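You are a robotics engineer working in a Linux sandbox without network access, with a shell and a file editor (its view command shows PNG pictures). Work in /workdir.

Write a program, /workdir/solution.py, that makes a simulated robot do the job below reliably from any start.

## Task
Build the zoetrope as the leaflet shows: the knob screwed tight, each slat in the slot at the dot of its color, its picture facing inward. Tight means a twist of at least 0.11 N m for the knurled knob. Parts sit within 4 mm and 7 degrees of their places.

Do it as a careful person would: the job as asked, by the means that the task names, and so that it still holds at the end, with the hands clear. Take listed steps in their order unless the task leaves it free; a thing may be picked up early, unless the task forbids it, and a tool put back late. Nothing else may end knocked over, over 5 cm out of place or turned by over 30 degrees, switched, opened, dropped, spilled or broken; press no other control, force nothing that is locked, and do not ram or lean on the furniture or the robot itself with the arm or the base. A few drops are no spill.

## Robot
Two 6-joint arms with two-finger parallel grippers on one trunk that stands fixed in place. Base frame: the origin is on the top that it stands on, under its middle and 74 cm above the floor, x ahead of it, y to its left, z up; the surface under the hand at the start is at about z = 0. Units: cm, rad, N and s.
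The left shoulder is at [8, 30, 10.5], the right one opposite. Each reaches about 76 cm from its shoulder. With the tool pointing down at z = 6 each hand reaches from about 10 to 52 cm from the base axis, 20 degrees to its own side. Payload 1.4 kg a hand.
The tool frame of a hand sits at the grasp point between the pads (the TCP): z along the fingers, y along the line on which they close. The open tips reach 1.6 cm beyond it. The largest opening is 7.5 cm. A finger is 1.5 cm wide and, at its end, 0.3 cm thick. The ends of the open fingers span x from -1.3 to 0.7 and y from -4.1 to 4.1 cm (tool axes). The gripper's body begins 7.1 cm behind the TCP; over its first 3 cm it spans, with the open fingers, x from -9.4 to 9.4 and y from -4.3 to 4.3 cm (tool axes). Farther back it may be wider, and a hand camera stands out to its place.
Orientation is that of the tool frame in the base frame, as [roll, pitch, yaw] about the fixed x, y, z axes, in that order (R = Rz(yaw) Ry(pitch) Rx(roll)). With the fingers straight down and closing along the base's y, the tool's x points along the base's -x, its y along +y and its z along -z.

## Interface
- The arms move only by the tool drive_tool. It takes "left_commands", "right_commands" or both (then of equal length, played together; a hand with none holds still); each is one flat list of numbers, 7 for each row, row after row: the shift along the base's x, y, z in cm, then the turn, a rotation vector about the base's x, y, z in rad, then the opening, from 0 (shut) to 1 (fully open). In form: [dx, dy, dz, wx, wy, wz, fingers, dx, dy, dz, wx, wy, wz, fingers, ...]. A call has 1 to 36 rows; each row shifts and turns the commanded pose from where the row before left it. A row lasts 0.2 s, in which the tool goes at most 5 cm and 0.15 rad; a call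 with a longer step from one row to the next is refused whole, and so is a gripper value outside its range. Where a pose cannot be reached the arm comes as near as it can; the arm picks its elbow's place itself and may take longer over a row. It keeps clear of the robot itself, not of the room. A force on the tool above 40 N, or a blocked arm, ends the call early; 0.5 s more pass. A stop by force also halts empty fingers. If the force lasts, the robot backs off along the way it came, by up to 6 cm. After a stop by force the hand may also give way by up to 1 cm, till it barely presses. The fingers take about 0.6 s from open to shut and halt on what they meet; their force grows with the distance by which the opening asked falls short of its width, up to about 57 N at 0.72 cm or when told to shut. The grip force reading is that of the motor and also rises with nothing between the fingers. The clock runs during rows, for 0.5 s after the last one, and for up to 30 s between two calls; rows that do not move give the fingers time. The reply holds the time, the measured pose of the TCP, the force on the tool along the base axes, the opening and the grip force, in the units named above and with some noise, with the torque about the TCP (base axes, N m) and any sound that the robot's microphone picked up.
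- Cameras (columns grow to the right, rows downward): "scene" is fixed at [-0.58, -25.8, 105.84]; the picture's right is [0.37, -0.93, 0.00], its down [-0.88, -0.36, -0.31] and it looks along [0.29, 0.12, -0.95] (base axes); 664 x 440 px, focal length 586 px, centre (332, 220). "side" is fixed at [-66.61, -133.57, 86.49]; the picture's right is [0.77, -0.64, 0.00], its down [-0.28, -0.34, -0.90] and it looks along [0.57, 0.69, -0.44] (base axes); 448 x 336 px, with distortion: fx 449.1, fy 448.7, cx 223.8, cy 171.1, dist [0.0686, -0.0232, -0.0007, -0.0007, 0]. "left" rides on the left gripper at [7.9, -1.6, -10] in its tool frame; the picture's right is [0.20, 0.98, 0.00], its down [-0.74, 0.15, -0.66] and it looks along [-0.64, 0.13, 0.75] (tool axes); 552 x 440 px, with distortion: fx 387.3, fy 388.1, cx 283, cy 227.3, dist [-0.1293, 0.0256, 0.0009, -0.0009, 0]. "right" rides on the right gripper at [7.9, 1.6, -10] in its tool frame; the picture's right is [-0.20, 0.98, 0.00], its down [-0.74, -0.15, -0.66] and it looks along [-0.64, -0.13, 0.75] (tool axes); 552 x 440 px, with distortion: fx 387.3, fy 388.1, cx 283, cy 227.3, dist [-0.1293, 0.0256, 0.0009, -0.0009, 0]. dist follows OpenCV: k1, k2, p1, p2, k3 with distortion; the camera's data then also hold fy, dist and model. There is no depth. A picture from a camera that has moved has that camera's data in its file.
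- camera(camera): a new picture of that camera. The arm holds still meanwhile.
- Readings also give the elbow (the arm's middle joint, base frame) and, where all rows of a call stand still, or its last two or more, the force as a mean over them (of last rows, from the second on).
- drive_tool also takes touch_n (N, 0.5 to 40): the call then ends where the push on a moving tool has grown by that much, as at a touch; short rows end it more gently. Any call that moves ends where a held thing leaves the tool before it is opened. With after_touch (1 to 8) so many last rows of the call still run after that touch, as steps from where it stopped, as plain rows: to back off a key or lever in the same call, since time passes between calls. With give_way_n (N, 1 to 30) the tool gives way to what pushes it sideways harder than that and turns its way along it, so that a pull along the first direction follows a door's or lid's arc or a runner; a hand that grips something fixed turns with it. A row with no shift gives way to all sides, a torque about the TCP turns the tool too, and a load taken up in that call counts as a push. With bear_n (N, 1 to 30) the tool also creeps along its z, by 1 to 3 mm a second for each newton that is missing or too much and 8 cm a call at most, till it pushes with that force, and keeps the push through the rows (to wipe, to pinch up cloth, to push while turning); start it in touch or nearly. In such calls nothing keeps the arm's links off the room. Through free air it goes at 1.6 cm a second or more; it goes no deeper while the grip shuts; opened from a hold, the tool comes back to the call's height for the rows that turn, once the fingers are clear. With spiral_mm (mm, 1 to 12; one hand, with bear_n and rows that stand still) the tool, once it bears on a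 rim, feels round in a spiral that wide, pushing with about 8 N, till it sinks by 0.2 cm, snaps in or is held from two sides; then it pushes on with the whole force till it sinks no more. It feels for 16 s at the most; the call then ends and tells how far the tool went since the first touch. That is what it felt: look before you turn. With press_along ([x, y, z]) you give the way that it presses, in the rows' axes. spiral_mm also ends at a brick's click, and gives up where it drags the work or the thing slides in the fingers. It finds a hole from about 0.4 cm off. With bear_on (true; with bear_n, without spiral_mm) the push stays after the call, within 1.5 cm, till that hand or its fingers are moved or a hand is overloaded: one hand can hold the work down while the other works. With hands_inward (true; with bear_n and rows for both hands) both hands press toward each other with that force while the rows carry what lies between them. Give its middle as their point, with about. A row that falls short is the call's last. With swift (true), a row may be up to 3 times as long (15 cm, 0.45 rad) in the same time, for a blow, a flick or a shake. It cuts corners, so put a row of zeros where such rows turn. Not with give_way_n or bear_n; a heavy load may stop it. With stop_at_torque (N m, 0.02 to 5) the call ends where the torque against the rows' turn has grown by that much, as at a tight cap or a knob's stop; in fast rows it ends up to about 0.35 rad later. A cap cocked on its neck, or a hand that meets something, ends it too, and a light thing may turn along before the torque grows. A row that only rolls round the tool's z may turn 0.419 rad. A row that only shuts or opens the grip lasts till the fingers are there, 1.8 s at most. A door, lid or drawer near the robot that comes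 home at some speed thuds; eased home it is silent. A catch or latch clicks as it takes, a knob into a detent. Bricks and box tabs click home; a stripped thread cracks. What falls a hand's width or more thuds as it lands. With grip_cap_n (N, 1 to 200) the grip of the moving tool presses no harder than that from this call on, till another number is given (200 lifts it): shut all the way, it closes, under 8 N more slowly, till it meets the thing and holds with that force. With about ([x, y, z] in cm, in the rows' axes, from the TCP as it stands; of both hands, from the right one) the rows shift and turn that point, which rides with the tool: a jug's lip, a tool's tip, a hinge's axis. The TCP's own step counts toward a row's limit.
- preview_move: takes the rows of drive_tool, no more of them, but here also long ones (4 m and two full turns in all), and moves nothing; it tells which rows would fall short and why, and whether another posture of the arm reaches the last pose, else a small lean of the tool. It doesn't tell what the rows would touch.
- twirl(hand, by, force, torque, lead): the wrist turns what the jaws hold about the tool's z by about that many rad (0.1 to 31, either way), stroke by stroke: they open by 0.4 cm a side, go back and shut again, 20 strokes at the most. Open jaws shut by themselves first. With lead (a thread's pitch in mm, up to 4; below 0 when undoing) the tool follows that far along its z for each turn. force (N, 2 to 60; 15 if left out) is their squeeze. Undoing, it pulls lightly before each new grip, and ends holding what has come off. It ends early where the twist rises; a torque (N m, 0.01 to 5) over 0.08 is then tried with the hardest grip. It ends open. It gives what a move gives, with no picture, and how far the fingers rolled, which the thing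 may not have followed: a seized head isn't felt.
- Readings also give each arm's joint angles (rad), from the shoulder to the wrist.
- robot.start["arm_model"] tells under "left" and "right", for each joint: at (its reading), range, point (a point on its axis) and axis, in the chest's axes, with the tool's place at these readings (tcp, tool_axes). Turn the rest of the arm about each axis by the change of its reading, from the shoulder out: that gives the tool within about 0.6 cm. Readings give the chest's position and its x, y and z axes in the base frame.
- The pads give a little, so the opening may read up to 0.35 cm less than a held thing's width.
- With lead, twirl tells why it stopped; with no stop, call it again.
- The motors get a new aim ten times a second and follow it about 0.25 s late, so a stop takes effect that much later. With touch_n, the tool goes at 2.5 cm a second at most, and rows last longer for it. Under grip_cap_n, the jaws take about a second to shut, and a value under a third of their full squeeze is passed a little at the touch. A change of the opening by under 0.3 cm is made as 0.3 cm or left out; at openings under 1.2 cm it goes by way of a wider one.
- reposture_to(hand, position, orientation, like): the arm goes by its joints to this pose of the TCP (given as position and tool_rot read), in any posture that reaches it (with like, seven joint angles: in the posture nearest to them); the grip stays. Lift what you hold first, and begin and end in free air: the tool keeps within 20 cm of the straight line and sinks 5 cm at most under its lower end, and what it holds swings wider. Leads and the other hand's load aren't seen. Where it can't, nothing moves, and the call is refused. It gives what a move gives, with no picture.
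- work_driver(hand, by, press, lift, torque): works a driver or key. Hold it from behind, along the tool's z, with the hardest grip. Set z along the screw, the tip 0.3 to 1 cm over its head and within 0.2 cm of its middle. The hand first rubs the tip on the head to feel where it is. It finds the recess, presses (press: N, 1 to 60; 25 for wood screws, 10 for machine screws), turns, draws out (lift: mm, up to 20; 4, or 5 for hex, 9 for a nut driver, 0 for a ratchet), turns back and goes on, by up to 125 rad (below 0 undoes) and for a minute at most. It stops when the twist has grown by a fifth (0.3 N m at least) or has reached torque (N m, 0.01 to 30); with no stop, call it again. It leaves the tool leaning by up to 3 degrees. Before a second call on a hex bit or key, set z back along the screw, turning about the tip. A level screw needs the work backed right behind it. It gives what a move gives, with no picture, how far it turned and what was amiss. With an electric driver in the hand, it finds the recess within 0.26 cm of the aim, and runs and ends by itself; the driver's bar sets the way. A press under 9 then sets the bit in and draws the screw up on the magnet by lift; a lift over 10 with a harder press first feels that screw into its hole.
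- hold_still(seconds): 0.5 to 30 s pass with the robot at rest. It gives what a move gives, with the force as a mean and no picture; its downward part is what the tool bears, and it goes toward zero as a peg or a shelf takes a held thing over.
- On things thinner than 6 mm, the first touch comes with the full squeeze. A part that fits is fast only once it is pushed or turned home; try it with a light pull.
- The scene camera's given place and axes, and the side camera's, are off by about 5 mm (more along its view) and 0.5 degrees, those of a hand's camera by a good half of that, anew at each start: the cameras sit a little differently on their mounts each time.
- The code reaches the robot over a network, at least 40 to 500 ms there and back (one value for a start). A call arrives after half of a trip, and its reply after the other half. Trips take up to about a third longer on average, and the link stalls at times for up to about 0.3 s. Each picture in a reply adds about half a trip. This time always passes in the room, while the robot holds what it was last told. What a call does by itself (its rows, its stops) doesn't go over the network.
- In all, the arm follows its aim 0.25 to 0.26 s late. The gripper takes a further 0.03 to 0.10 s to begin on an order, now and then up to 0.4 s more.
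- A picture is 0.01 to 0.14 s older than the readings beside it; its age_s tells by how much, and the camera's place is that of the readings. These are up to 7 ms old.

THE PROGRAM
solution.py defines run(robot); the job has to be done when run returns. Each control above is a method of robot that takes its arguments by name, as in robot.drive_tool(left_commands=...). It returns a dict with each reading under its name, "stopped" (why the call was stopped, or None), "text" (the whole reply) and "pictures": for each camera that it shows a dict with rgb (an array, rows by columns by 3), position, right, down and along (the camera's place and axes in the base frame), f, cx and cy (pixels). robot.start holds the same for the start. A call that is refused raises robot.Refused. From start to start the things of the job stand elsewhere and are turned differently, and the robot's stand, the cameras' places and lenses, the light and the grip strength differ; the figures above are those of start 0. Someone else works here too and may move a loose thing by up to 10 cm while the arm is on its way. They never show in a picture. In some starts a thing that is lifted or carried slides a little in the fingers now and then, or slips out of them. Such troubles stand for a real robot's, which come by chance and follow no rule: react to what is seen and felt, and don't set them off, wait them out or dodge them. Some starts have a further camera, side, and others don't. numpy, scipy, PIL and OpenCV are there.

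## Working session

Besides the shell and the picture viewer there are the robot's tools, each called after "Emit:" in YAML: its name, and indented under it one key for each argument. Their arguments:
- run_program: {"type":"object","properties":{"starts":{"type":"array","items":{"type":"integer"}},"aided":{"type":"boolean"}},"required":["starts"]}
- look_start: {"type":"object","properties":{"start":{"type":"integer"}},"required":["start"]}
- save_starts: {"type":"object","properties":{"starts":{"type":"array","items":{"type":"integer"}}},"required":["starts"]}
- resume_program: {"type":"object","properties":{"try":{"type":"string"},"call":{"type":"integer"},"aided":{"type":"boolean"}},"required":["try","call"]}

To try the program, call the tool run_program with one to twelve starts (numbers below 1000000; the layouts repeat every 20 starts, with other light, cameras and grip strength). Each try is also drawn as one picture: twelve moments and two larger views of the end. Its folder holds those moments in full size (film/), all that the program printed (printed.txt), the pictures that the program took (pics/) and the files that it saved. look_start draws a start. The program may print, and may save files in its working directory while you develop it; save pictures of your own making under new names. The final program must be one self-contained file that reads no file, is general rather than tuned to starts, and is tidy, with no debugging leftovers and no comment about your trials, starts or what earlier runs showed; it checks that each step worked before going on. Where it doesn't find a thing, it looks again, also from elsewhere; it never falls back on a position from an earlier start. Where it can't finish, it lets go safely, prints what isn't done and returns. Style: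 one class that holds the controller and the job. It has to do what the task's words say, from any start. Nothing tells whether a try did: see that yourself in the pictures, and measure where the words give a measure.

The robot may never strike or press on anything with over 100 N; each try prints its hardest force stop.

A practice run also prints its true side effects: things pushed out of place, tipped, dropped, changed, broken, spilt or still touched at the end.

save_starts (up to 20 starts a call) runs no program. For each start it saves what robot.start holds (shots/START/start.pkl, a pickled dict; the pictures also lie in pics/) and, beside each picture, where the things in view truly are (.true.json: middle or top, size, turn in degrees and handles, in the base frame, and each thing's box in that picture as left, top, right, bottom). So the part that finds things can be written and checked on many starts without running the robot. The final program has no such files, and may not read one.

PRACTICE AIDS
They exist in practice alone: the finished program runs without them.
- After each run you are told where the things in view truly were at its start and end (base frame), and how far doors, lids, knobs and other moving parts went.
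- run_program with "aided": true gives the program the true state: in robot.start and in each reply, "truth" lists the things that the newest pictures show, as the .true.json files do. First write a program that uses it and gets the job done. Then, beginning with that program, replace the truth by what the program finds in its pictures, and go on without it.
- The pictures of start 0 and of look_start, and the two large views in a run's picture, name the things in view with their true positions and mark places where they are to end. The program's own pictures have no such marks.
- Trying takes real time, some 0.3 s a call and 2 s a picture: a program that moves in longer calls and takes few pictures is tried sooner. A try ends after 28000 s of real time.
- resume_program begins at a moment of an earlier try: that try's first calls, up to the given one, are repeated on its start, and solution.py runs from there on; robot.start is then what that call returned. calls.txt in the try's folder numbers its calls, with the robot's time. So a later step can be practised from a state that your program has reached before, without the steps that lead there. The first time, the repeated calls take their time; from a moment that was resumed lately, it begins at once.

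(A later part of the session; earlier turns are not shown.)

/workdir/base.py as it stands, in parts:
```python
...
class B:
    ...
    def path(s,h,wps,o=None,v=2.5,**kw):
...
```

Emit:
run_program:
  starts: [3030,3031,3032,3033,3034,3035,3036,3037,3038,3039]

```text
start 3030: the program ran to its end; ended at 958 s after 473 calls; force stops 0; side effects: none; picture: runs/041_start3030/film.png
truly, at the start (base frame, cm): zoetrope foot middle [30.4, -7.9, 4.6], turned 37.0 degrees; brass bearing middle [25.0, -34.5, 1.1], turned 90.0 degrees; slotted disc middle [38.5, -39.5, 1.9], turned -90.0 degrees; red slat middle [32.0, 19.2, 5.4], turned -89.0 degrees; orange slat middle [45.1, 26.4, 5.4], turned -89.0 degrees; yellow slat middle [25.3, 26.1, 5.4], turned -89.0 degrees; green slat middle [38.6, 19.3, 5.4], turned -89.0 degrees; teal slat middle [25.6, 12.1, 5.4], turned -89.0 degrees; blue slat middle [45.4, 12.4, 5.4], turned -89.0 degrees; purple slat middle [32.2, 12.2, 5.4], turned -89.0 degrees; pink slat middle [25.4, 19.1, 5.4], turned -89.0 degrees; brown slat middle [38.3, 26.3, 5.4], turned -89.0 degrees; white slat middle [31.9, 26.2, 5.4], turned -89.0 degrees; knurled knob middle [25.0, -44.5, 1.5], turned 90.0 degrees; green audio plug middle [39.1, 36.0, 1.1], turned 90.0 degrees; green audio plug middle [44.1, 38.4, 1.1], turned 90.0 degrees
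truly, at the end (base frame, cm): zoetrope foot middle [20.4, -7.8, 4.6], turned 42.0 degrees; brass bearing middle [20.4, -7.8, 4.2], turned 122.0 degrees; slotted disc middle [20.4, -7.8, 6.4], turned 66.0 degrees; red slat middle [14.0, -5.0, 10.5], turned 66.0 degrees; orange slat middle [17.0, -1.9, 10.5], turned 30.0 degrees; yellow slat middle [21.1, -0.8, 10.5], turned -6.0 degrees; green slat middle [24.9, -2.7, 10.5], turned -42.0 degrees; teal slat middle [27.0, -6.4, 10.5], turned -78.0 degrees; blue slat middle [26.4, -10.5, 10.5], turned -114.0 degrees; purple slat middle [23.7, -13.5, 10.5], turned -150.0 degrees; pink slat middle [19.7, -14.6, 10.5], turned 174.0 degrees; brown slat middle [15.7, -13.0, 10.5], turned 138.0 degrees; white slat middle [13.5, -9.3, 10.5], turned 102.0 degrees; knurled knob middle [20.4, -7.8, 9.1], turned -174.0 degrees; blue audio lead middle [31.1, 46.2, 0.6]; red audio lead middle [31.1, 41.8, 0.6]
The zoetrope is built.

start 3031: the program ran to its end; ended at 1242 s after 568 calls; force stops 0; side effects: none; picture: runs/041_start3031/film.png
truly, at the start (base frame, cm): zoetrope foot middle [34.9, -15.2, 4.6], turned 175.0 degrees; brass bearing middle [24.7, -42.7, 1.1], turned 91.0 degrees; slotted disc middle [38.3, -47.4, 1.9], turned -89.0 degrees; red slat middle [31.0, 10.0, 5.4], turned -94.0 degrees; orange slat middle [44.6, 16.2, 5.4], turned -94.0 degrees; yellow slat middle [24.8, 17.4, 5.4], turned -94.0 degrees; green slat middle [37.6, 9.6, 5.4], turned -94.0 degrees; teal slat middle [24.0, 3.4, 5.4], turned -94.0 degrees; blue slat middle [43.8, 2.2, 5.4], turned -94.0 degrees; purple slat middle [30.6, 3.0, 5.4], turned -94.0 degrees; pink slat middle [24.4, 10.4, 5.4],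 turned -94.0 degrees; brown slat middle [38.0, 16.6, 5.4], turned -94.0 degrees; white slat middle [31.4, 17.0, 5.4], turned -94.0 degrees; knurled knob middle [24.9, -52.7, 1.5], turned 91.0 degrees; red audio plug middle [39.1, 30.4, 1.1], turned 90.0 degrees; green audio plug middle [39.1, 26.0, 1.1], turned 90.0 degrees
truly, at the end (base frame, cm): zoetrope foot middle [19.9, -11.2, 4.6], turned 175.0 degrees; brass bearing middle [19.9, -11.2, 4.2], turned 107.0 degrees; slotted disc middle [19.9, -11.2, 6.4], turned 68.0 degrees; red slat middle [13.4, -8.5, 10.5], turned 68.0 degrees; orange slat middle [16.3, -5.4, 10.5], turned 32.0 degrees; yellow slat middle [20.4, -4.4, 10.5], turned -4.0 degrees; green slat middle [24.2, -6.1, 10.5], turned -40.0 degrees; teal slat middle [26.5, -9.6, 10.5], turned -76.0 degrees; blue slat middle [26.0, -13.7, 10.5], turned -112.0 degrees; purple slat middle [23.6, -17.2, 10.5], turned -148.0 degrees; pink slat middle [19.4, -17.9, 10.5], turned 176.0 degrees; brown slat middle [15.5, -16.4, 10.5], turned 140.0 degrees; white slat middle [13.1, -12.9, 10.5], turned 104.0 degrees; knurled knob middle [19.9, -11.2, 9.1], turned -164.0 degrees; zoetrope tray middle [34.3, -47.5, 0.6], turned -89.0 degrees; yellow audio lead middle [31.1, 40.6, 0.6]
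mounting the bearing: the bearing slipped out of the right hand
mounting the bearing: the bearing slipped out of the right hand
The zoetrope is built.

start 3032: the program ran to its end; ended at 833 s after 443 calls; force stops 0; side effects: none; picture: runs/041_start3032/film.png
truly, at the start (base frame, cm): zoetrope foot middle [25.8, -21.7, 4.6], turned -178.0 degrees; brass bearing middle [18.5, -38.4, 1.1], turned 92.0 degrees; slotted disc middle [32.1, -43.0, 1.9], turned -88.0 degrees; red slat middle [26.4, 14.5, 5.4], turned -90.0 degrees; orange slat middle [39.6, 21.5, 5.4], turned -90.0 degrees; yellow slat middle [19.8, 21.5, 5.4], turned -90.0 degrees; green slat middle [33.0, 14.5, 5.4], turned -90.0 degrees; teal slat middle [19.8, 7.5, 5.4], turned -90.0 degrees; blue slat middle [39.6, 7.5, 5.4], turned -90.0 degrees; purple slat middle [26.4, 7.5, 5.4], turned -90.0 degrees; pink slat middle [19.8, 14.5, 5.4], turned -90.0 degrees; brown slat middle [33.0, 21.5, 5.4], turned -90.0 degrees; white slat middle [26.4, 21.5, 5.4], turned -90.0 degrees; knurled knob middle [18.8, -48.4, 1.5], turned 92.0 degrees; green audio plug middle [39.1, 33.4, 1.1], turned 90.0 degrees; green audio plug middle [34.1, 31.0, 1.1], turned 90.0 degrees
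truly, at the end (base frame, cm): zoetrope foot middle [20.2, -7.7, 4.6], turned -180.0 degrees; brass bearing middle [20.2, -7.7, 4.2], turned 175.0 degrees; slotted disc middle [20.1, -7.7, 6.4], turned 68.0 degrees; red slat middle [14.0, -5.2, 10.5], turned 68.0 degrees; orange slat middle [16.7, -2.1, 10.5], turned 32.0 degrees; yellow slat middle [20.6, -1.1, 10.5], turned -4.0 degrees; green slat middle [24.4, -2.6, 10.5], turned -40.0 degrees; teal slat middle [26.6, -6.1, 10.5], turned -76.0 degrees; blue slat middle [26.6, -10.3, 10.5], turned -112.0 degrees; purple slat middle [23.8, -13.6, 10.5], turned -148.0 degrees; pink slat middle [19.6, -14.3, 10.5], turned 176.0 degrees; brown slat middle [15.9, -12.7, 10.5], turned 140.0 degrees; white slat middle [13.5, -9.3, 10.5], turned 104.0 degrees; knurled knob middle [20.2, -7.7, 9.1], turned -155.0 degrees; yellow audio plug middle [34.1, 44.2, 1.1], turned 90.0 degrees; yellow audio lead middle [26.1, 45.6, 0.6]
The zoetrope is built.

start 3033: the program ran to its end; ended at 788 s after 473 calls; force stops 0; side effects: none; picture: runs/041_start3033/film.png
truly, at the start (base frame, cm): zoetrope foot middle [36.9, -7.8, 4.6], turned -148.0 degrees; brass bearing middle [25.6, -36.4, 1.1], turned 89.0 degrees; slotted disc middle [39.0, -41.6, 1.9], turned -91.0 degrees; red slat middle [31.4, 14.5, 5.4], turned -90.0 degrees; orange slat middle [44.6, 21.5, 5.4], turned -90.0 degrees; yellow slat middle [24.8, 21.5, 5.4], turned -90.0 degrees; green slat middle [38.0, 14.5, 5.4], turned -90.0 degrees; teal slat middle [24.8, 7.5, 5.4], turned -90.0 degrees; blue slat middle [44.6, 7.5, 5.4], turned -90.0 degrees; purple slat middle [31.4, 7.5, 5.4], turned -90.0 degrees; pink slat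 middle [24.8, 14.5, 5.4], turned -90.0 degrees; brown slat middle [38.0, 21.5, 5.4], turned -90.0 degrees; white slat middle [31.4, 21.5, 5.4], turned -90.0 degrees; knurled knob middle [25.4, -46.4, 1.5], turned 89.0 degrees; green audio plug middle [39.1, 31.0, 1.1], turned 90.0 degrees; red audio plug middle [39.1, 35.4, 1.1], turned 90.0 degrees
truly, at the end (base frame, cm): zoetrope foot middle [20.1, -7.1, 4.6], turned -148.0 degrees; slotted disc middle [20.1, -7.1, 6.4], turned 69.0 degrees; red slat middle [13.9, -4.7, 10.5], turned 69.0 degrees; orange slat middle [16.5, -1.6, 10.5], turned 33.0 degrees; yellow slat middle [20.4, -0.3, 10.5], turned -3.0 degrees; green slat middle [24.5, -1.8, 10.5], turned -39.0 degrees; teal slat middle [26.6, -5.4, 10.5], turned -75.0 degrees; blue slat middle [26.4, -9.6, 10.5], turned -111.0 degrees; purple slat middle [23.6, -12.7, 10.5], turned -147.0 degrees; pink slat middle [19.7, -14.1, 10.5], turned 177.0 degrees; brown slat middle [15.8, -12.4, 10.5], turned 141.0 degrees; white slat middle [13.5, -8.9, 10.5], turned 105.0 degrees; knurled knob middle [20.1, -7.1, 9.1], turned -176.0 degrees; yellow audio lead middle [31.1, 45.6, 0.6]; blue audio lead middle [31.1, 41.2, 0.6]; zoetrope tray middle [35.1, -41.5, 0.6], turned -91.0 degrees
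The zoetrope is built.

start 3034: the program ran to its end; ended at 724 s after 423 calls; force stops 0; side effects: none; picture: runs/041_start3034/film.png
truly, at the start (base frame, cm): zoetrope foot middle [25.1, -18.4, 4.6], turned -6.0 degrees; brass bearing middle [19.3, -40.3, 1.1], turned 89.0 degrees; slotted disc middle [32.8, -45.6, 1.9], turned -91.0 degrees; red slat middle [26.7, 14.4, 5.4], turned -93.0 degrees; orange slat middle [40.2, 20.7, 5.4], turned -93.0 degrees; yellow slat middle [20.5, 21.8, 5.4], turned -93.0 degrees; green slat middle [33.2, 14.1, 5.4], turned -93.0 degrees; teal slat middle [19.7, 7.8, 5.4], turned -93.0 degrees; blue slat middle [39.4, 6.7, 5.4], turned -93.0 degrees; purple slat middle [26.3, 7.4, 5.4], turned -93.0 degrees; pink slat middle [20.1, 14.8, 5.4], turned -93.0 degrees; brown slat middle [33.6, 21.1, 5.4], turned -93.0 degrees; white slat middle [27.0, 21.4, 5.4], turned -93.0 degrees; knurled knob middle [19.2, -50.3, 1.5], turned 89.0 degrees; green audio plug middle [39.1, 33.4, 1.1], turned 90.0 degrees; green audio plug middle [34.1, 31.0, 1.1], turned 90.0 degrees
truly, at the end (base frame, cm): zoetrope foot middle [20.0, -7.2, 4.6], turned -7.0 degrees; brass bearing middle [20.0, -7.3, 4.2], turned 174.0 degrees; slotted disc middle [20.0, -7.3, 6.4], turned 69.0 degrees; red slat middle [13.5, -4.7, 10.5], turned 69.0 degrees; orange slat middle [16.2, -1.4, 10.5], turned 33.0 degrees; yellow slat middle [20.4, -0.7, 10.5], turned -3.0 degrees; green slat middle [24.3, -2.0, 10.5], turned -39.0 degrees; teal slat middle [26.6, -5.6, 10.5], turned -75.0 degrees; blue slat middle [26.3, -9.7, 10.5], turned -111.0 degrees; purple slat middle [23.7, -13.0, 10.5], turned -148.0 degrees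; pink slat middle [19.6, -14.2, 10.5], turned 177.0 degrees; brown slat middle [15.6, -12.7, 10.5], turned 141.0 degrees; white slat middle [13.3, -9.0, 10.5], turned 105.0 degrees; knurled knob middle [20.0, -7.2, 9.1], turned -157.0 degrees; yellow audio plug middle [34.1, 44.2, 1.1], turned 90.0 degrees; zoetrope tray middle [28.8, -45.5, 0.6], turned -91.0 degrees
The zoetrope is built.

start 3035: the program ran to its end; ended at 746 s after 432 calls; force stops 0; side effects: none; picture: runs/041_start3035/film.png
truly, at the start (base frame, cm): zoetrope foot middle [33.9, -28.6, 4.6], turned -103.0 degrees; brass bearing middle [25.6, -45.3, 1.1], turned 92.0 degrees; slotted disc middle [39.2, -49.9, 1.9], turned -88.0 degrees; red slat middle [30.6, 9.9, 5.4], turned -91.0 degrees; orange slat middle [43.9, 16.7, 5.4], turned -91.0 degrees; yellow slat middle [24.1, 16.9, 5.4], turned -91.0 degrees; green slat middle [37.2, 9.8, 5.4], turned -91.0 degrees; teal slat middle [24.0, 2.9, 5.4], turned -91.0 degrees; blue slat middle [43.8, 2.7, 5.4], turned -91.0 degrees; purple slat middle [30.6, 2.9, 5.4], turned -91.0 degrees; pink slat middle [24.0, 9.9, 5.4], turned -91.0 degrees; brown slat middle [37.3, 16.8, 5.4], turned -91.0 degrees; white slat middle [30.7, 16.9, 5.4], turned -91.0 degrees; knurled knob middle [25.9, -55.3, 1.5], turned 92.0 degrees; red audio plug middle [39.1, 30.4, 1.1], turned 90.0 degrees; green audio plug middle [39.1, 26.0, 1.1], turned 90.0 degrees
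truly, at the end (base frame, cm): zoetrope foot middle [20.1, -11.3, 4.6], turned -104.0 degrees; brass bearing middle [20.1, -11.3, 4.2], turned 165.0 degrees; slotted disc middle [20.1, -11.3, 6.4], turned 67.0 degrees; red slat middle [13.6, -8.6, 10.5], turned 67.0 degrees; orange slat middle [16.4, -5.3, 10.5], turned 31.0 degrees; yellow slat middle [20.6, -4.7, 10.5], turned -5.0 degrees; green slat middle [24.5, -6.2, 10.5], turned -41.0 degrees; teal slat middle [26.7, -9.8, 10.5], turned -77.0 degrees; blue slat middle [26.2, -13.9, 10.5], turned -113.0 degrees; purple slat middle [23.6, -17.1, 10.5], turned -150.0 degrees; pink slat middle [19.5, -18.3, 10.5], turned 175.0 degrees; brown slat middle [15.8, -16.3, 10.5], turned 139.0 degrees; white slat middle [13.6, -12.8, 10.5], turned 103.0 degrees; knurled knob middle [20.1, -11.3, 9.1], turned -167.0 degrees; yellow audio lead middle [31.1, 40.6, 0.6]; zoetrope tray middle [35.2, -50.0, 0.6], turned -88.0 degrees
The zoetrope is built.

start 3036: the program ran to its end; ended at 771 s after 453 calls; force stops 0; side effects: none; picture: runs/041_start3036/film.png
truly, at the start (base frame, cm): zoetrope foot middle [35.9, -17.7, 4.6], turned 132.0 degrees; brass bearing middle [20.0, -39.4, 1.1], turned 90.0 degrees; slotted disc middle [33.5, -44.4, 1.9], turned -90.0 degrees; red slat middle [26.4, 14.5, 5.4], turned -90.0 degrees; orange slat middle [39.6, 21.5, 5.4], turned -90.0 degrees; yellow slat middle [19.8, 21.5, 5.4], turned -90.0 degrees; green slat middle [33.0, 14.5, 5.4], turned -90.0 degrees; teal slat middle [19.8, 7.5, 5.4], turned -90.0 degrees; blue slat middle [39.6, 7.5, 5.4], turned -90.0 degrees; purple slat middle [26.4, 7.5, 5.4], turned -90.0 degrees; pink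 slat middle [19.8, 14.5, 5.4], turned -90.0 degrees; brown slat middle [33.0, 21.5, 5.4], turned -90.0 degrees; white slat middle [26.4, 21.5, 5.4], turned -90.0 degrees; knurled knob middle [20.0, -49.4, 1.5], turned 90.0 degrees; green audio plug middle [39.1, 33.4, 1.1], turned 90.0 degrees; green audio plug middle [34.1, 31.0, 1.1], turned 90.0 degrees
truly, at the end (base frame, cm): zoetrope foot middle [20.2, -8.0, 4.6], turned 134.0 degrees; brass bearing middle [20.1, -8.1, 4.2], turned 161.0 degrees; slotted disc middle [20.1, -8.1, 6.4], turned 68.0 degrees; red slat middle [14.0, -5.6, 10.5], turned 68.0 degrees; orange slat middle [16.7, -2.4, 10.5], turned 32.0 degrees; yellow slat middle [20.6, -1.5, 10.5], turned -4.0 degrees; green slat middle [24.5, -2.9, 10.5], turned -40.0 degrees; teal slat middle [26.9, -6.4, 10.5], turned -76.0 degrees; blue slat middle [26.6, -10.7, 10.5], turned -112.0 degrees; purple slat middle [23.7, -13.8, 10.5], turned -148.0 degrees; pink slat middle [19.6, -15.0, 10.5], turned 176.0 degrees; brown slat middle [15.7, -13.3, 10.5], turned 140.0 degrees; white slat middle [13.5, -9.7, 10.5], turned 104.0 degrees; knurled knob middle [20.2, -8.0, 9.1], turned -158.0 degrees; yellow audio plug middle [34.1, 44.2, 1.1], turned 90.0 degrees; zoetrope tray middle [29.5, -44.4, 0.6], turned -90.0 degrees
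The zoetrope is built.

start 3037: the program ran to its end; ended at 724 s after 454 calls; force stops 0; side effects: none; picture: runs/041_start3037/film.png
truly, at the start (base frame, cm): zoetrope foot middle [21.3, -18.0, 4.6], turned -22.0 degrees; brass bearing middle [21.0, -41.8, 1.1], turned 84.0 degrees; slotted disc middle [33.8, -48.2, 1.9], turned -96.0 degrees; red slat middle [26.4, 9.5, 5.4], turned -90.0 degrees; orange slat middle [39.6, 16.5, 5.4], turned -90.0 degrees; yellow slat middle [19.8, 16.5, 5.4], turned -90.0 degrees; green slat middle [33.0, 9.5, 5.4], turned -90.0 degrees; teal slat middle [19.8, 2.5, 5.4], turned -90.0 degrees; blue slat middle [39.6, 2.5, 5.4], turned -90.0 degrees; purple slat middle [26.4, 2.5, 5.4], turned -90.0 degrees; pink slat middle [19.8, 9.5, 5.4], turned -90.0 degrees; brown slat middle [33.0, 16.5, 5.4], turned -90.0 degrees; white slat middle [26.4, 16.5, 5.4], turned -90.0 degrees; knurled knob middle [19.9, -51.7, 1.5], turned 84.0 degrees; green audio plug middle [39.1, 28.4, 1.1], turned 90.0 degrees; red audio plug middle [39.1, 32.8, 1.1], turned 90.0 degrees
truly, at the end (base frame, cm): zoetrope foot middle [20.8, -11.8, 4.6], turned -23.0 degrees; brass bearing middle [20.8, -11.8, 4.2], turned 170.0 degrees; slotted disc middle [20.8, -11.8, 6.4], turned 71.0 degrees; red slat middle [14.6, -9.6, 10.5], turned 71.0 degrees; orange slat middle [16.8, -6.0, 10.5], turned 35.0 degrees; yellow slat middle [20.9, -5.2, 10.5], turned -1.0 degrees; green slat middle [24.8, -6.6, 10.5], turned -37.0 degrees; teal slat middle [27.5, -9.8, 10.5], turned -73.0 degrees; blue slat middle [27.4, -14.1, 10.5], turned -109.0 degrees; purple slat middle [24.8, -17.6, 10.5], turned -145.0 degrees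; pink slat middle [20.6, -18.4, 10.5], turned 179.0 degrees; brown slat middle [16.7, -17.2, 10.5], turned 143.0 degrees; white slat middle [14.5, -13.7, 10.5], turned 107.0 degrees; knurled knob middle [20.8, -11.8, 9.1], turned -165.0 degrees; zoetrope tray middle [29.9, -47.8, 0.6], turned -96.0 degrees; yellow audio lead middle [26.1, 40.6, 0.6]
The zoetrope is built.

start 3038: the program ran to its end; ended at 939 s after 467 calls; force stops 0; side effects: none; picture: runs/041_start3038/film.png
truly, at the start (base frame, cm): zoetrope foot middle [39.0, -13.4, 4.6], turned -118.0 degrees; brass bearing middle [24.5, -42.1, 1.1], turned 93.0 degrees; slotted disc middle [38.2, -46.4, 1.9], turned -87.0 degrees; red slat middle [32.0, 9.4, 5.4], turned -88.0 degrees; orange slat middle [44.9, 17.0, 5.4], turned -88.0 degrees; yellow slat middle [25.1, 16.1, 5.4], turned -88.0 degrees; green slat middle [38.6, 9.7, 5.4], turned -88.0 degrees; teal slat middle [25.7, 2.1, 5.4], turned -88.0 degrees; blue slat middle [45.5, 3.0, 5.4], turned -88.0 degrees; purple slat middle [32.3, 2.4, 5.4], turned -88.0 degrees; pink slat middle [25.4, 9.1, 5.4], turned -88.0 degrees; brown slat middle [38.3, 16.7, 5.4], turned -88.0 degrees; white slat middle [31.7, 16.4, 5.4], turned -88.0 degrees; knurled knob middle [24.9, -52.0, 1.5], turned 93.0 degrees; red audio plug middle [39.1, 30.4, 1.1], turned 90.0 degrees; green audio plug middle [39.1, 26.0, 1.1], turned 90.0 degrees
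truly, at the end (base frame, cm): zoetrope foot middle [19.6, -11.5, 4.6], turned -133.0 degrees; brass bearing middle [19.6, -11.5, 4.2], turned 113.0 degrees; slotted disc middle [19.6, -11.5, 6.4], turned 67.0 degrees; red slat middle [13.5, -9.0, 10.5], turned 67.0 degrees; orange slat middle [16.1, -5.8, 10.5], turned 31.0 degrees; yellow slat middle [20.1, -4.8, 10.5], turned -5.0 degrees; green slat middle [24.0, -6.3, 10.5], turned -41.0 degrees; teal slat middle [26.3, -9.9, 10.5], turned -76.0 degrees; blue slat middle [25.9, -14.1, 10.5], turned -113.0 degrees; purple slat middle [23.3, -17.5, 10.5], turned -149.0 degrees; pink slat middle [19.1, -18.5, 10.5], turned 175.0 degrees; brown slat middle [15.2, -16.7, 10.5], turned 139.0 degrees; white slat middle [13.0, -13.1, 10.5], turned 103.0 degrees; knurled knob middle [19.6, -11.5, 9.1], turned -177.0 degrees; zoetrope tray middle [34.2, -46.6, 0.6], turned -87.0 degrees; yellow audio lead middle [31.1, 40.6, 0.6]
The zoetrope is built.

start 3039: the program ran to its end; ended at 964 s after 498 calls; force stops 0; side effects: none; picture: runs/041_start3039/film.png
truly, at the start (base frame, cm): zoetrope foot middle [26.9, -21.2, 4.6], turned -157.0 degrees; brass bearing middle [20.4, -38.8, 1.1], turned 87.0 degrees; slotted disc middle [33.6, -44.5, 1.9], turned -93.0 degrees; red slat middle [25.9, 14.4, 5.4], turned -92.0 degrees; orange slat middle [39.4, 20.9, 5.4], turned -92.0 degrees; yellow slat middle [19.6, 21.6, 5.4], turned -92.0 degrees; green slat middle [32.5, 14.2, 5.4], turned -92.0 degrees; teal slat middle [19.1, 7.6, 5.4], turned -92.0 degrees; blue slat middle [38.9, 6.9, 5.4], turned -92.0 degrees; purple slat middle [25.7, 7.4, 5.4], turned -92.0 degrees; pink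 slat middle [19.3, 14.6, 5.4], turned -92.0 degrees; brown slat middle [32.8, 21.2, 5.4], turned -92.0 degrees; white slat middle [26.2, 21.4, 5.4], turned -92.0 degrees; knurled knob middle [19.8, -48.8, 1.5], turned 87.0 degrees; green audio plug middle [39.1, 33.4, 1.1], turned 90.0 degrees; green audio plug middle [34.1, 31.0, 1.1], turned 90.0 degrees
truly, at the end (base frame, cm): zoetrope foot middle [20.1, -6.7, 4.6], turned -157.0 degrees; brass bearing middle [20.1, -6.7, 4.2], turned 163.0 degrees; slotted disc middle [20.0, -6.7, 6.4], turned 67.0 degrees; red slat middle [13.6, -3.9, 10.5], turned 67.0 degrees; orange slat middle [16.6, -0.9, 10.5], turned 31.0 degrees; yellow slat middle [20.7, -0.1, 10.5], turned -5.0 degrees; green slat middle [24.7, -1.4, 10.5], turned -41.0 degrees; teal slat middle [26.7, -5.2, 10.5], turned -77.0 degrees; blue slat middle [26.1, -9.3, 10.5], turned -113.0 degrees; purple slat middle [23.5, -12.6, 10.5], turned -149.0 degrees; pink slat middle [19.4, -13.7, 10.5], turned 175.0 degrees; brown slat middle [15.7, -11.7, 10.5], turned 139.0 degrees; white slat middle [13.4, -8.2, 10.5], turned 103.0 degrees; knurled knob middle [20.1, -6.7, 9.1], turned -165.0 degrees; yellow audio plug middle [34.1, 44.2, 1.1], turned 90.0 degrees; zoetrope tray middle [29.6, -44.3, 0.6], turned -93.0 degrees
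The zoetrope is built.
```

```bash
cd /workdir && python3 - <<'E'
import glob,os,cv2,numpy as np
ims=[]
for s in (2022,2027):
    fs=sorted(glob.glob(f'runs/040_start{s}/pics/*_left.png'),key=lambda f:int(os.path.basename(f).split('_')[0]))
    ims.append(cv2.imread(fs[-1]))
cv2.imwrite('v/a.png',np.hstack(ims))
E
md5sum solution.py
```

```text
b9cb8e240a30270d6dc1e1cbf811966c  solution.py
```

View /workdir/v/a.png

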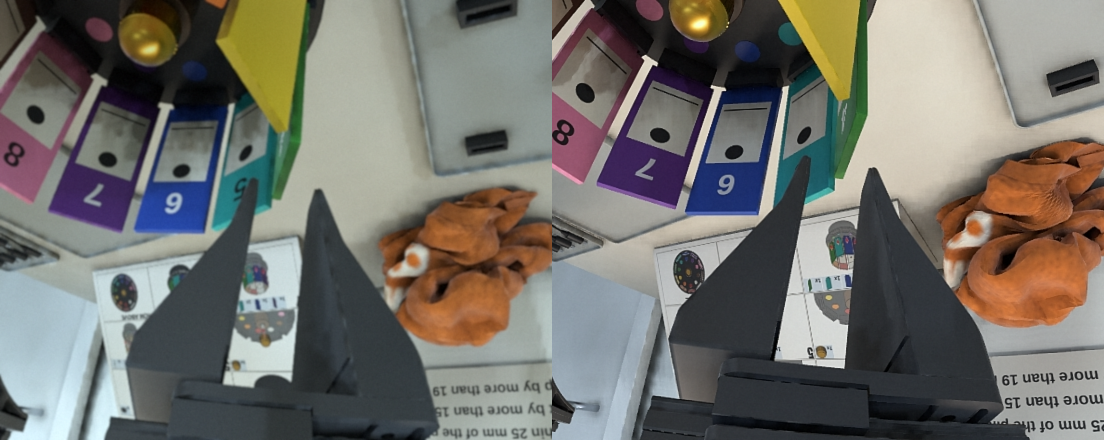

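```bash
cd /workdir && cp solution.py solution_final.py.bak && for s in 3038 3034; do grep twirl runs/041_start$s/calls.txt | tail -1; done; cat > solution.py <<'E'
import numpy as np
def rel(r):
    y = {x['name'][-4:]: x['yaw'] for x in r.get('truth', []) if x['name'] in ('zoetrope foot', 'knurled knob')}
    return y['knob'] - y['foot']
def sweep(robot, step, n, o, zero, stop=999):
    out = []
    for k in range(n):
        r = robot.drive_tool(right_commands=[0, 0, 0, 0, 0, step, o] + [0, 0, 0, 0, 0, 0, o])
        out.append((-((rel(r) - zero + 180) % 360 - 180), r['right_torque'][2]))
        if out[-1][0] > stop: break
    return np.array(out)
def run(robot):
    robot.camera(camera='right'); zero = rel(robot.camera(camera='scene'))
    sweep(robot, 0.02, 10, 0.6, zero); b = sweep(robot, -0.02, 10, 0.6, zero)[3:, 1].mean()
    robot.drive_tool(right_commands=[0, 0, 0, 0, 0, 0, 0] * 4)
    robot.drive_tool(right_commands=[0, 0, -0.15, 0, 0, 0, 0] * 2)
    sweep(robot, 0.03, 20, 0, zero); d = sweep(robot, -0.012, 60, 0, zero, -2)
    ramp = d[(d[:, 0] > -20) & (d[:, 0] < -1.5)]; k, t0 = np.polyfit(ramp[:, 0], ramp[:, 1], 1)
    print('free %.3f; %d points; at the final angle %.3f (slope %.4f/deg); net %.3f' % (b, len(ramp), t0, k, t0 - b))
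    robot.drive_tool(right_commands=[0, 0, 0, 0, 0, 0, 0.6] * 3)
E
```

```text
160 552.5 s twirl
147 362.4 s twirl
```

Emit:
resume_program:
  try: "041_start3038"
  call: 161
  aided: true

```text
start 3038: the program ran to its end; ended at 635 s after 83 calls; force stops 0; side effects: none; picture: runs/042_start3038/film.png
truly, at the start (base frame, cm): zoetrope foot middle [39.0, -13.4, 4.6], turned -118.0 degrees; brass bearing middle [24.5, -42.1, 1.1], turned 93.0 degrees; slotted disc middle [38.2, -46.4, 1.9], turned -87.0 degrees; red slat middle [32.0, 9.4, 5.4], turned -88.0 degrees; orange slat middle [44.9, 17.0, 5.4], turned -88.0 degrees; yellow slat middle [25.1, 16.1, 5.4], turned -88.0 degrees; green slat middle [38.6, 9.7, 5.4], turned -88.0 degrees; teal slat middle [25.7, 2.1, 5.4], turned -88.0 degrees; blue slat middle [45.5, 3.0, 5.4], turned -88.0 degrees; purple slat middle [32.3, 2.4, 5.4], turned -88.0 degrees; pink slat middle [25.4, 9.1, 5.4], turned -88.0 degrees; brown slat middle [38.3, 16.7, 5.4], turned -88.0 degrees; white slat middle [31.7, 16.4, 5.4], turned -88.0 degrees; knurled knob middle [24.9, -52.0, 1.5], turned 93.0 degrees; red audio plug middle [39.1, 30.4, 1.1], turned 90.0 degrees; green audio plug middle [39.1, 26.0, 1.1], turned 90.0 degrees
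truly, at the end (base frame, cm): zoetrope foot middle [19.6, -11.5, 4.6], turned -133.0 degrees; brass bearing middle [19.6, -11.6, 4.2], turned 126.0 degrees; slotted disc middle [19.6, -11.5, 6.4], turned 110.0 degrees; red slat middle [32.0, 9.4, 5.4], turned -88.0 degrees; orange slat middle [44.9, 17.0, 5.4], turned -88.0 degrees; yellow slat middle [25.1, 16.1, 5.4], turned -88.0 degrees; green slat middle [38.6, 9.7, 5.4], turned -88.0 degrees; teal slat middle [25.7, 2.1, 5.4], turned -88.0 degrees; blue slat middle [45.5, 3.0, 5.4], turned -88.0 degrees; purple slat middle [32.3, 2.4, 5.4], turned -88.0 degrees; pink slat middle [25.4, 9.1, 5.4], turned -88.0 degrees; brown slat middle [38.3, 16.7, 5.4], turned -88.0 degrees; white slat middle [31.7, 16.4, 5.4], turned -88.0 degrees; knurled knob middle [19.6, -11.5, 9.1], turned -176.0 degrees; yellow audio lead middle [31.1, 40.6, 0.6]; blue audio lead middle [31.1, 36.2, 0.6]
free 0.020; 30 points; at the final angle 0.194 (slope 0.0059/deg); net 0.174
```

Emit:
resume_program:
  try: "041_start3034"
  call: 148
  aided: true

```text
start 3034: the program ran to its end; ended at 460 s after 93 calls; force stops 0; side effects: none; picture: runs/043_start3034/film.png
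truly, at the start (base frame, cm): zoetrope foot middle [25.1, -18.4, 4.6], turned -6.0 degrees; brass bearing middle [19.3, -40.3, 1.1], turned 89.0 degrees; slotted disc middle [32.8, -45.6, 1.9], turned -91.0 degrees; red slat middle [26.7, 14.4, 5.4], turned -93.0 degrees; orange slat middle [40.2, 20.7, 5.4], turned -93.0 degrees; yellow slat middle [20.5, 21.8, 5.4], turned -93.0 degrees; green slat middle [33.2, 14.1, 5.4], turned -93.0 degrees; teal slat middle [19.7, 7.8, 5.4], turned -93.0 degrees; blue slat middle [39.4, 6.7, 5.4], turned -93.0 degrees; purple slat middle [26.3, 7.4, 5.4], turned -93.0 degrees; pink slat middle [20.1, 14.8, 5.4], turned -93.0 degrees; brown slat middle [33.6, 21.1, 5.4], turned -93.0 degrees; white slat middle [27.0, 21.4, 5.4], turned -93.0 degrees; knurled knob middle [19.2, -50.3, 1.5], turned 89.0 degrees; green audio plug middle [39.1, 33.4, 1.1], turned 90.0 degrees; green audio plug middle [34.1, 31.0, 1.1], turned 90.0 degrees
truly, at the end (base frame, cm): zoetrope foot middle [20.0, -7.2, 4.6], turned -7.0 degrees; brass bearing middle [20.0, -7.3, 4.2], turned -177.0 degrees; slotted disc middle [20.0, -7.2, 6.4], turned -4.0 degrees; red slat middle [26.7, 14.4, 5.4], turned -93.0 degrees; orange slat middle [40.2, 20.7, 5.4], turned -93.0 degrees; yellow slat middle [20.5, 21.8, 5.4], turned -93.0 degrees; green slat middle [33.2, 14.1, 5.4], turned -93.0 degrees; teal slat middle [19.7, 7.8, 5.4], turned -93.0 degrees; blue slat middle [39.4, 6.7, 5.4], turned -93.0 degrees; purple slat middle [26.3, 7.4, 5.4], turned -93.0 degrees; pink slat middle [20.1, 14.8, 5.4], turned -93.0 degrees; brown slat middle [33.6, 21.1, 5.4], turned -93.0 degrees; white slat middle [27.0, 21.4, 5.4], turned -93.0 degrees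; knurled knob middle [20.0, -7.2, 9.1], turned -156.0 degrees; yellow audio plug middle [34.1, 44.2, 1.1], turned 90.0 degrees; yellow audio lead middle [26.1, 45.6, 0.6]
free 0.009; 28 points; at the final angle 0.202 (slope 0.0054/deg); net 0.193
```

```bash
cd /workdir && cp solution_final.py.bak solution.py && md5sum solution.py runs/041_start3039/solution.py && tail -5 solution.py && grep -c "open(\|pickle" solution.py
```

```text
b9cb8e240a30270d6dc1e1cbf811966c  solution.py
b9cb8e240a30270d6dc1e1cbf811966c  runs/041_start3039/solution.py
        print("Not done: " + ", ".join(name for name, _ in left_over) if left_over else "The zoetrope is built.")


def run(robot):
    Zoetrope(robot).run()
0
```

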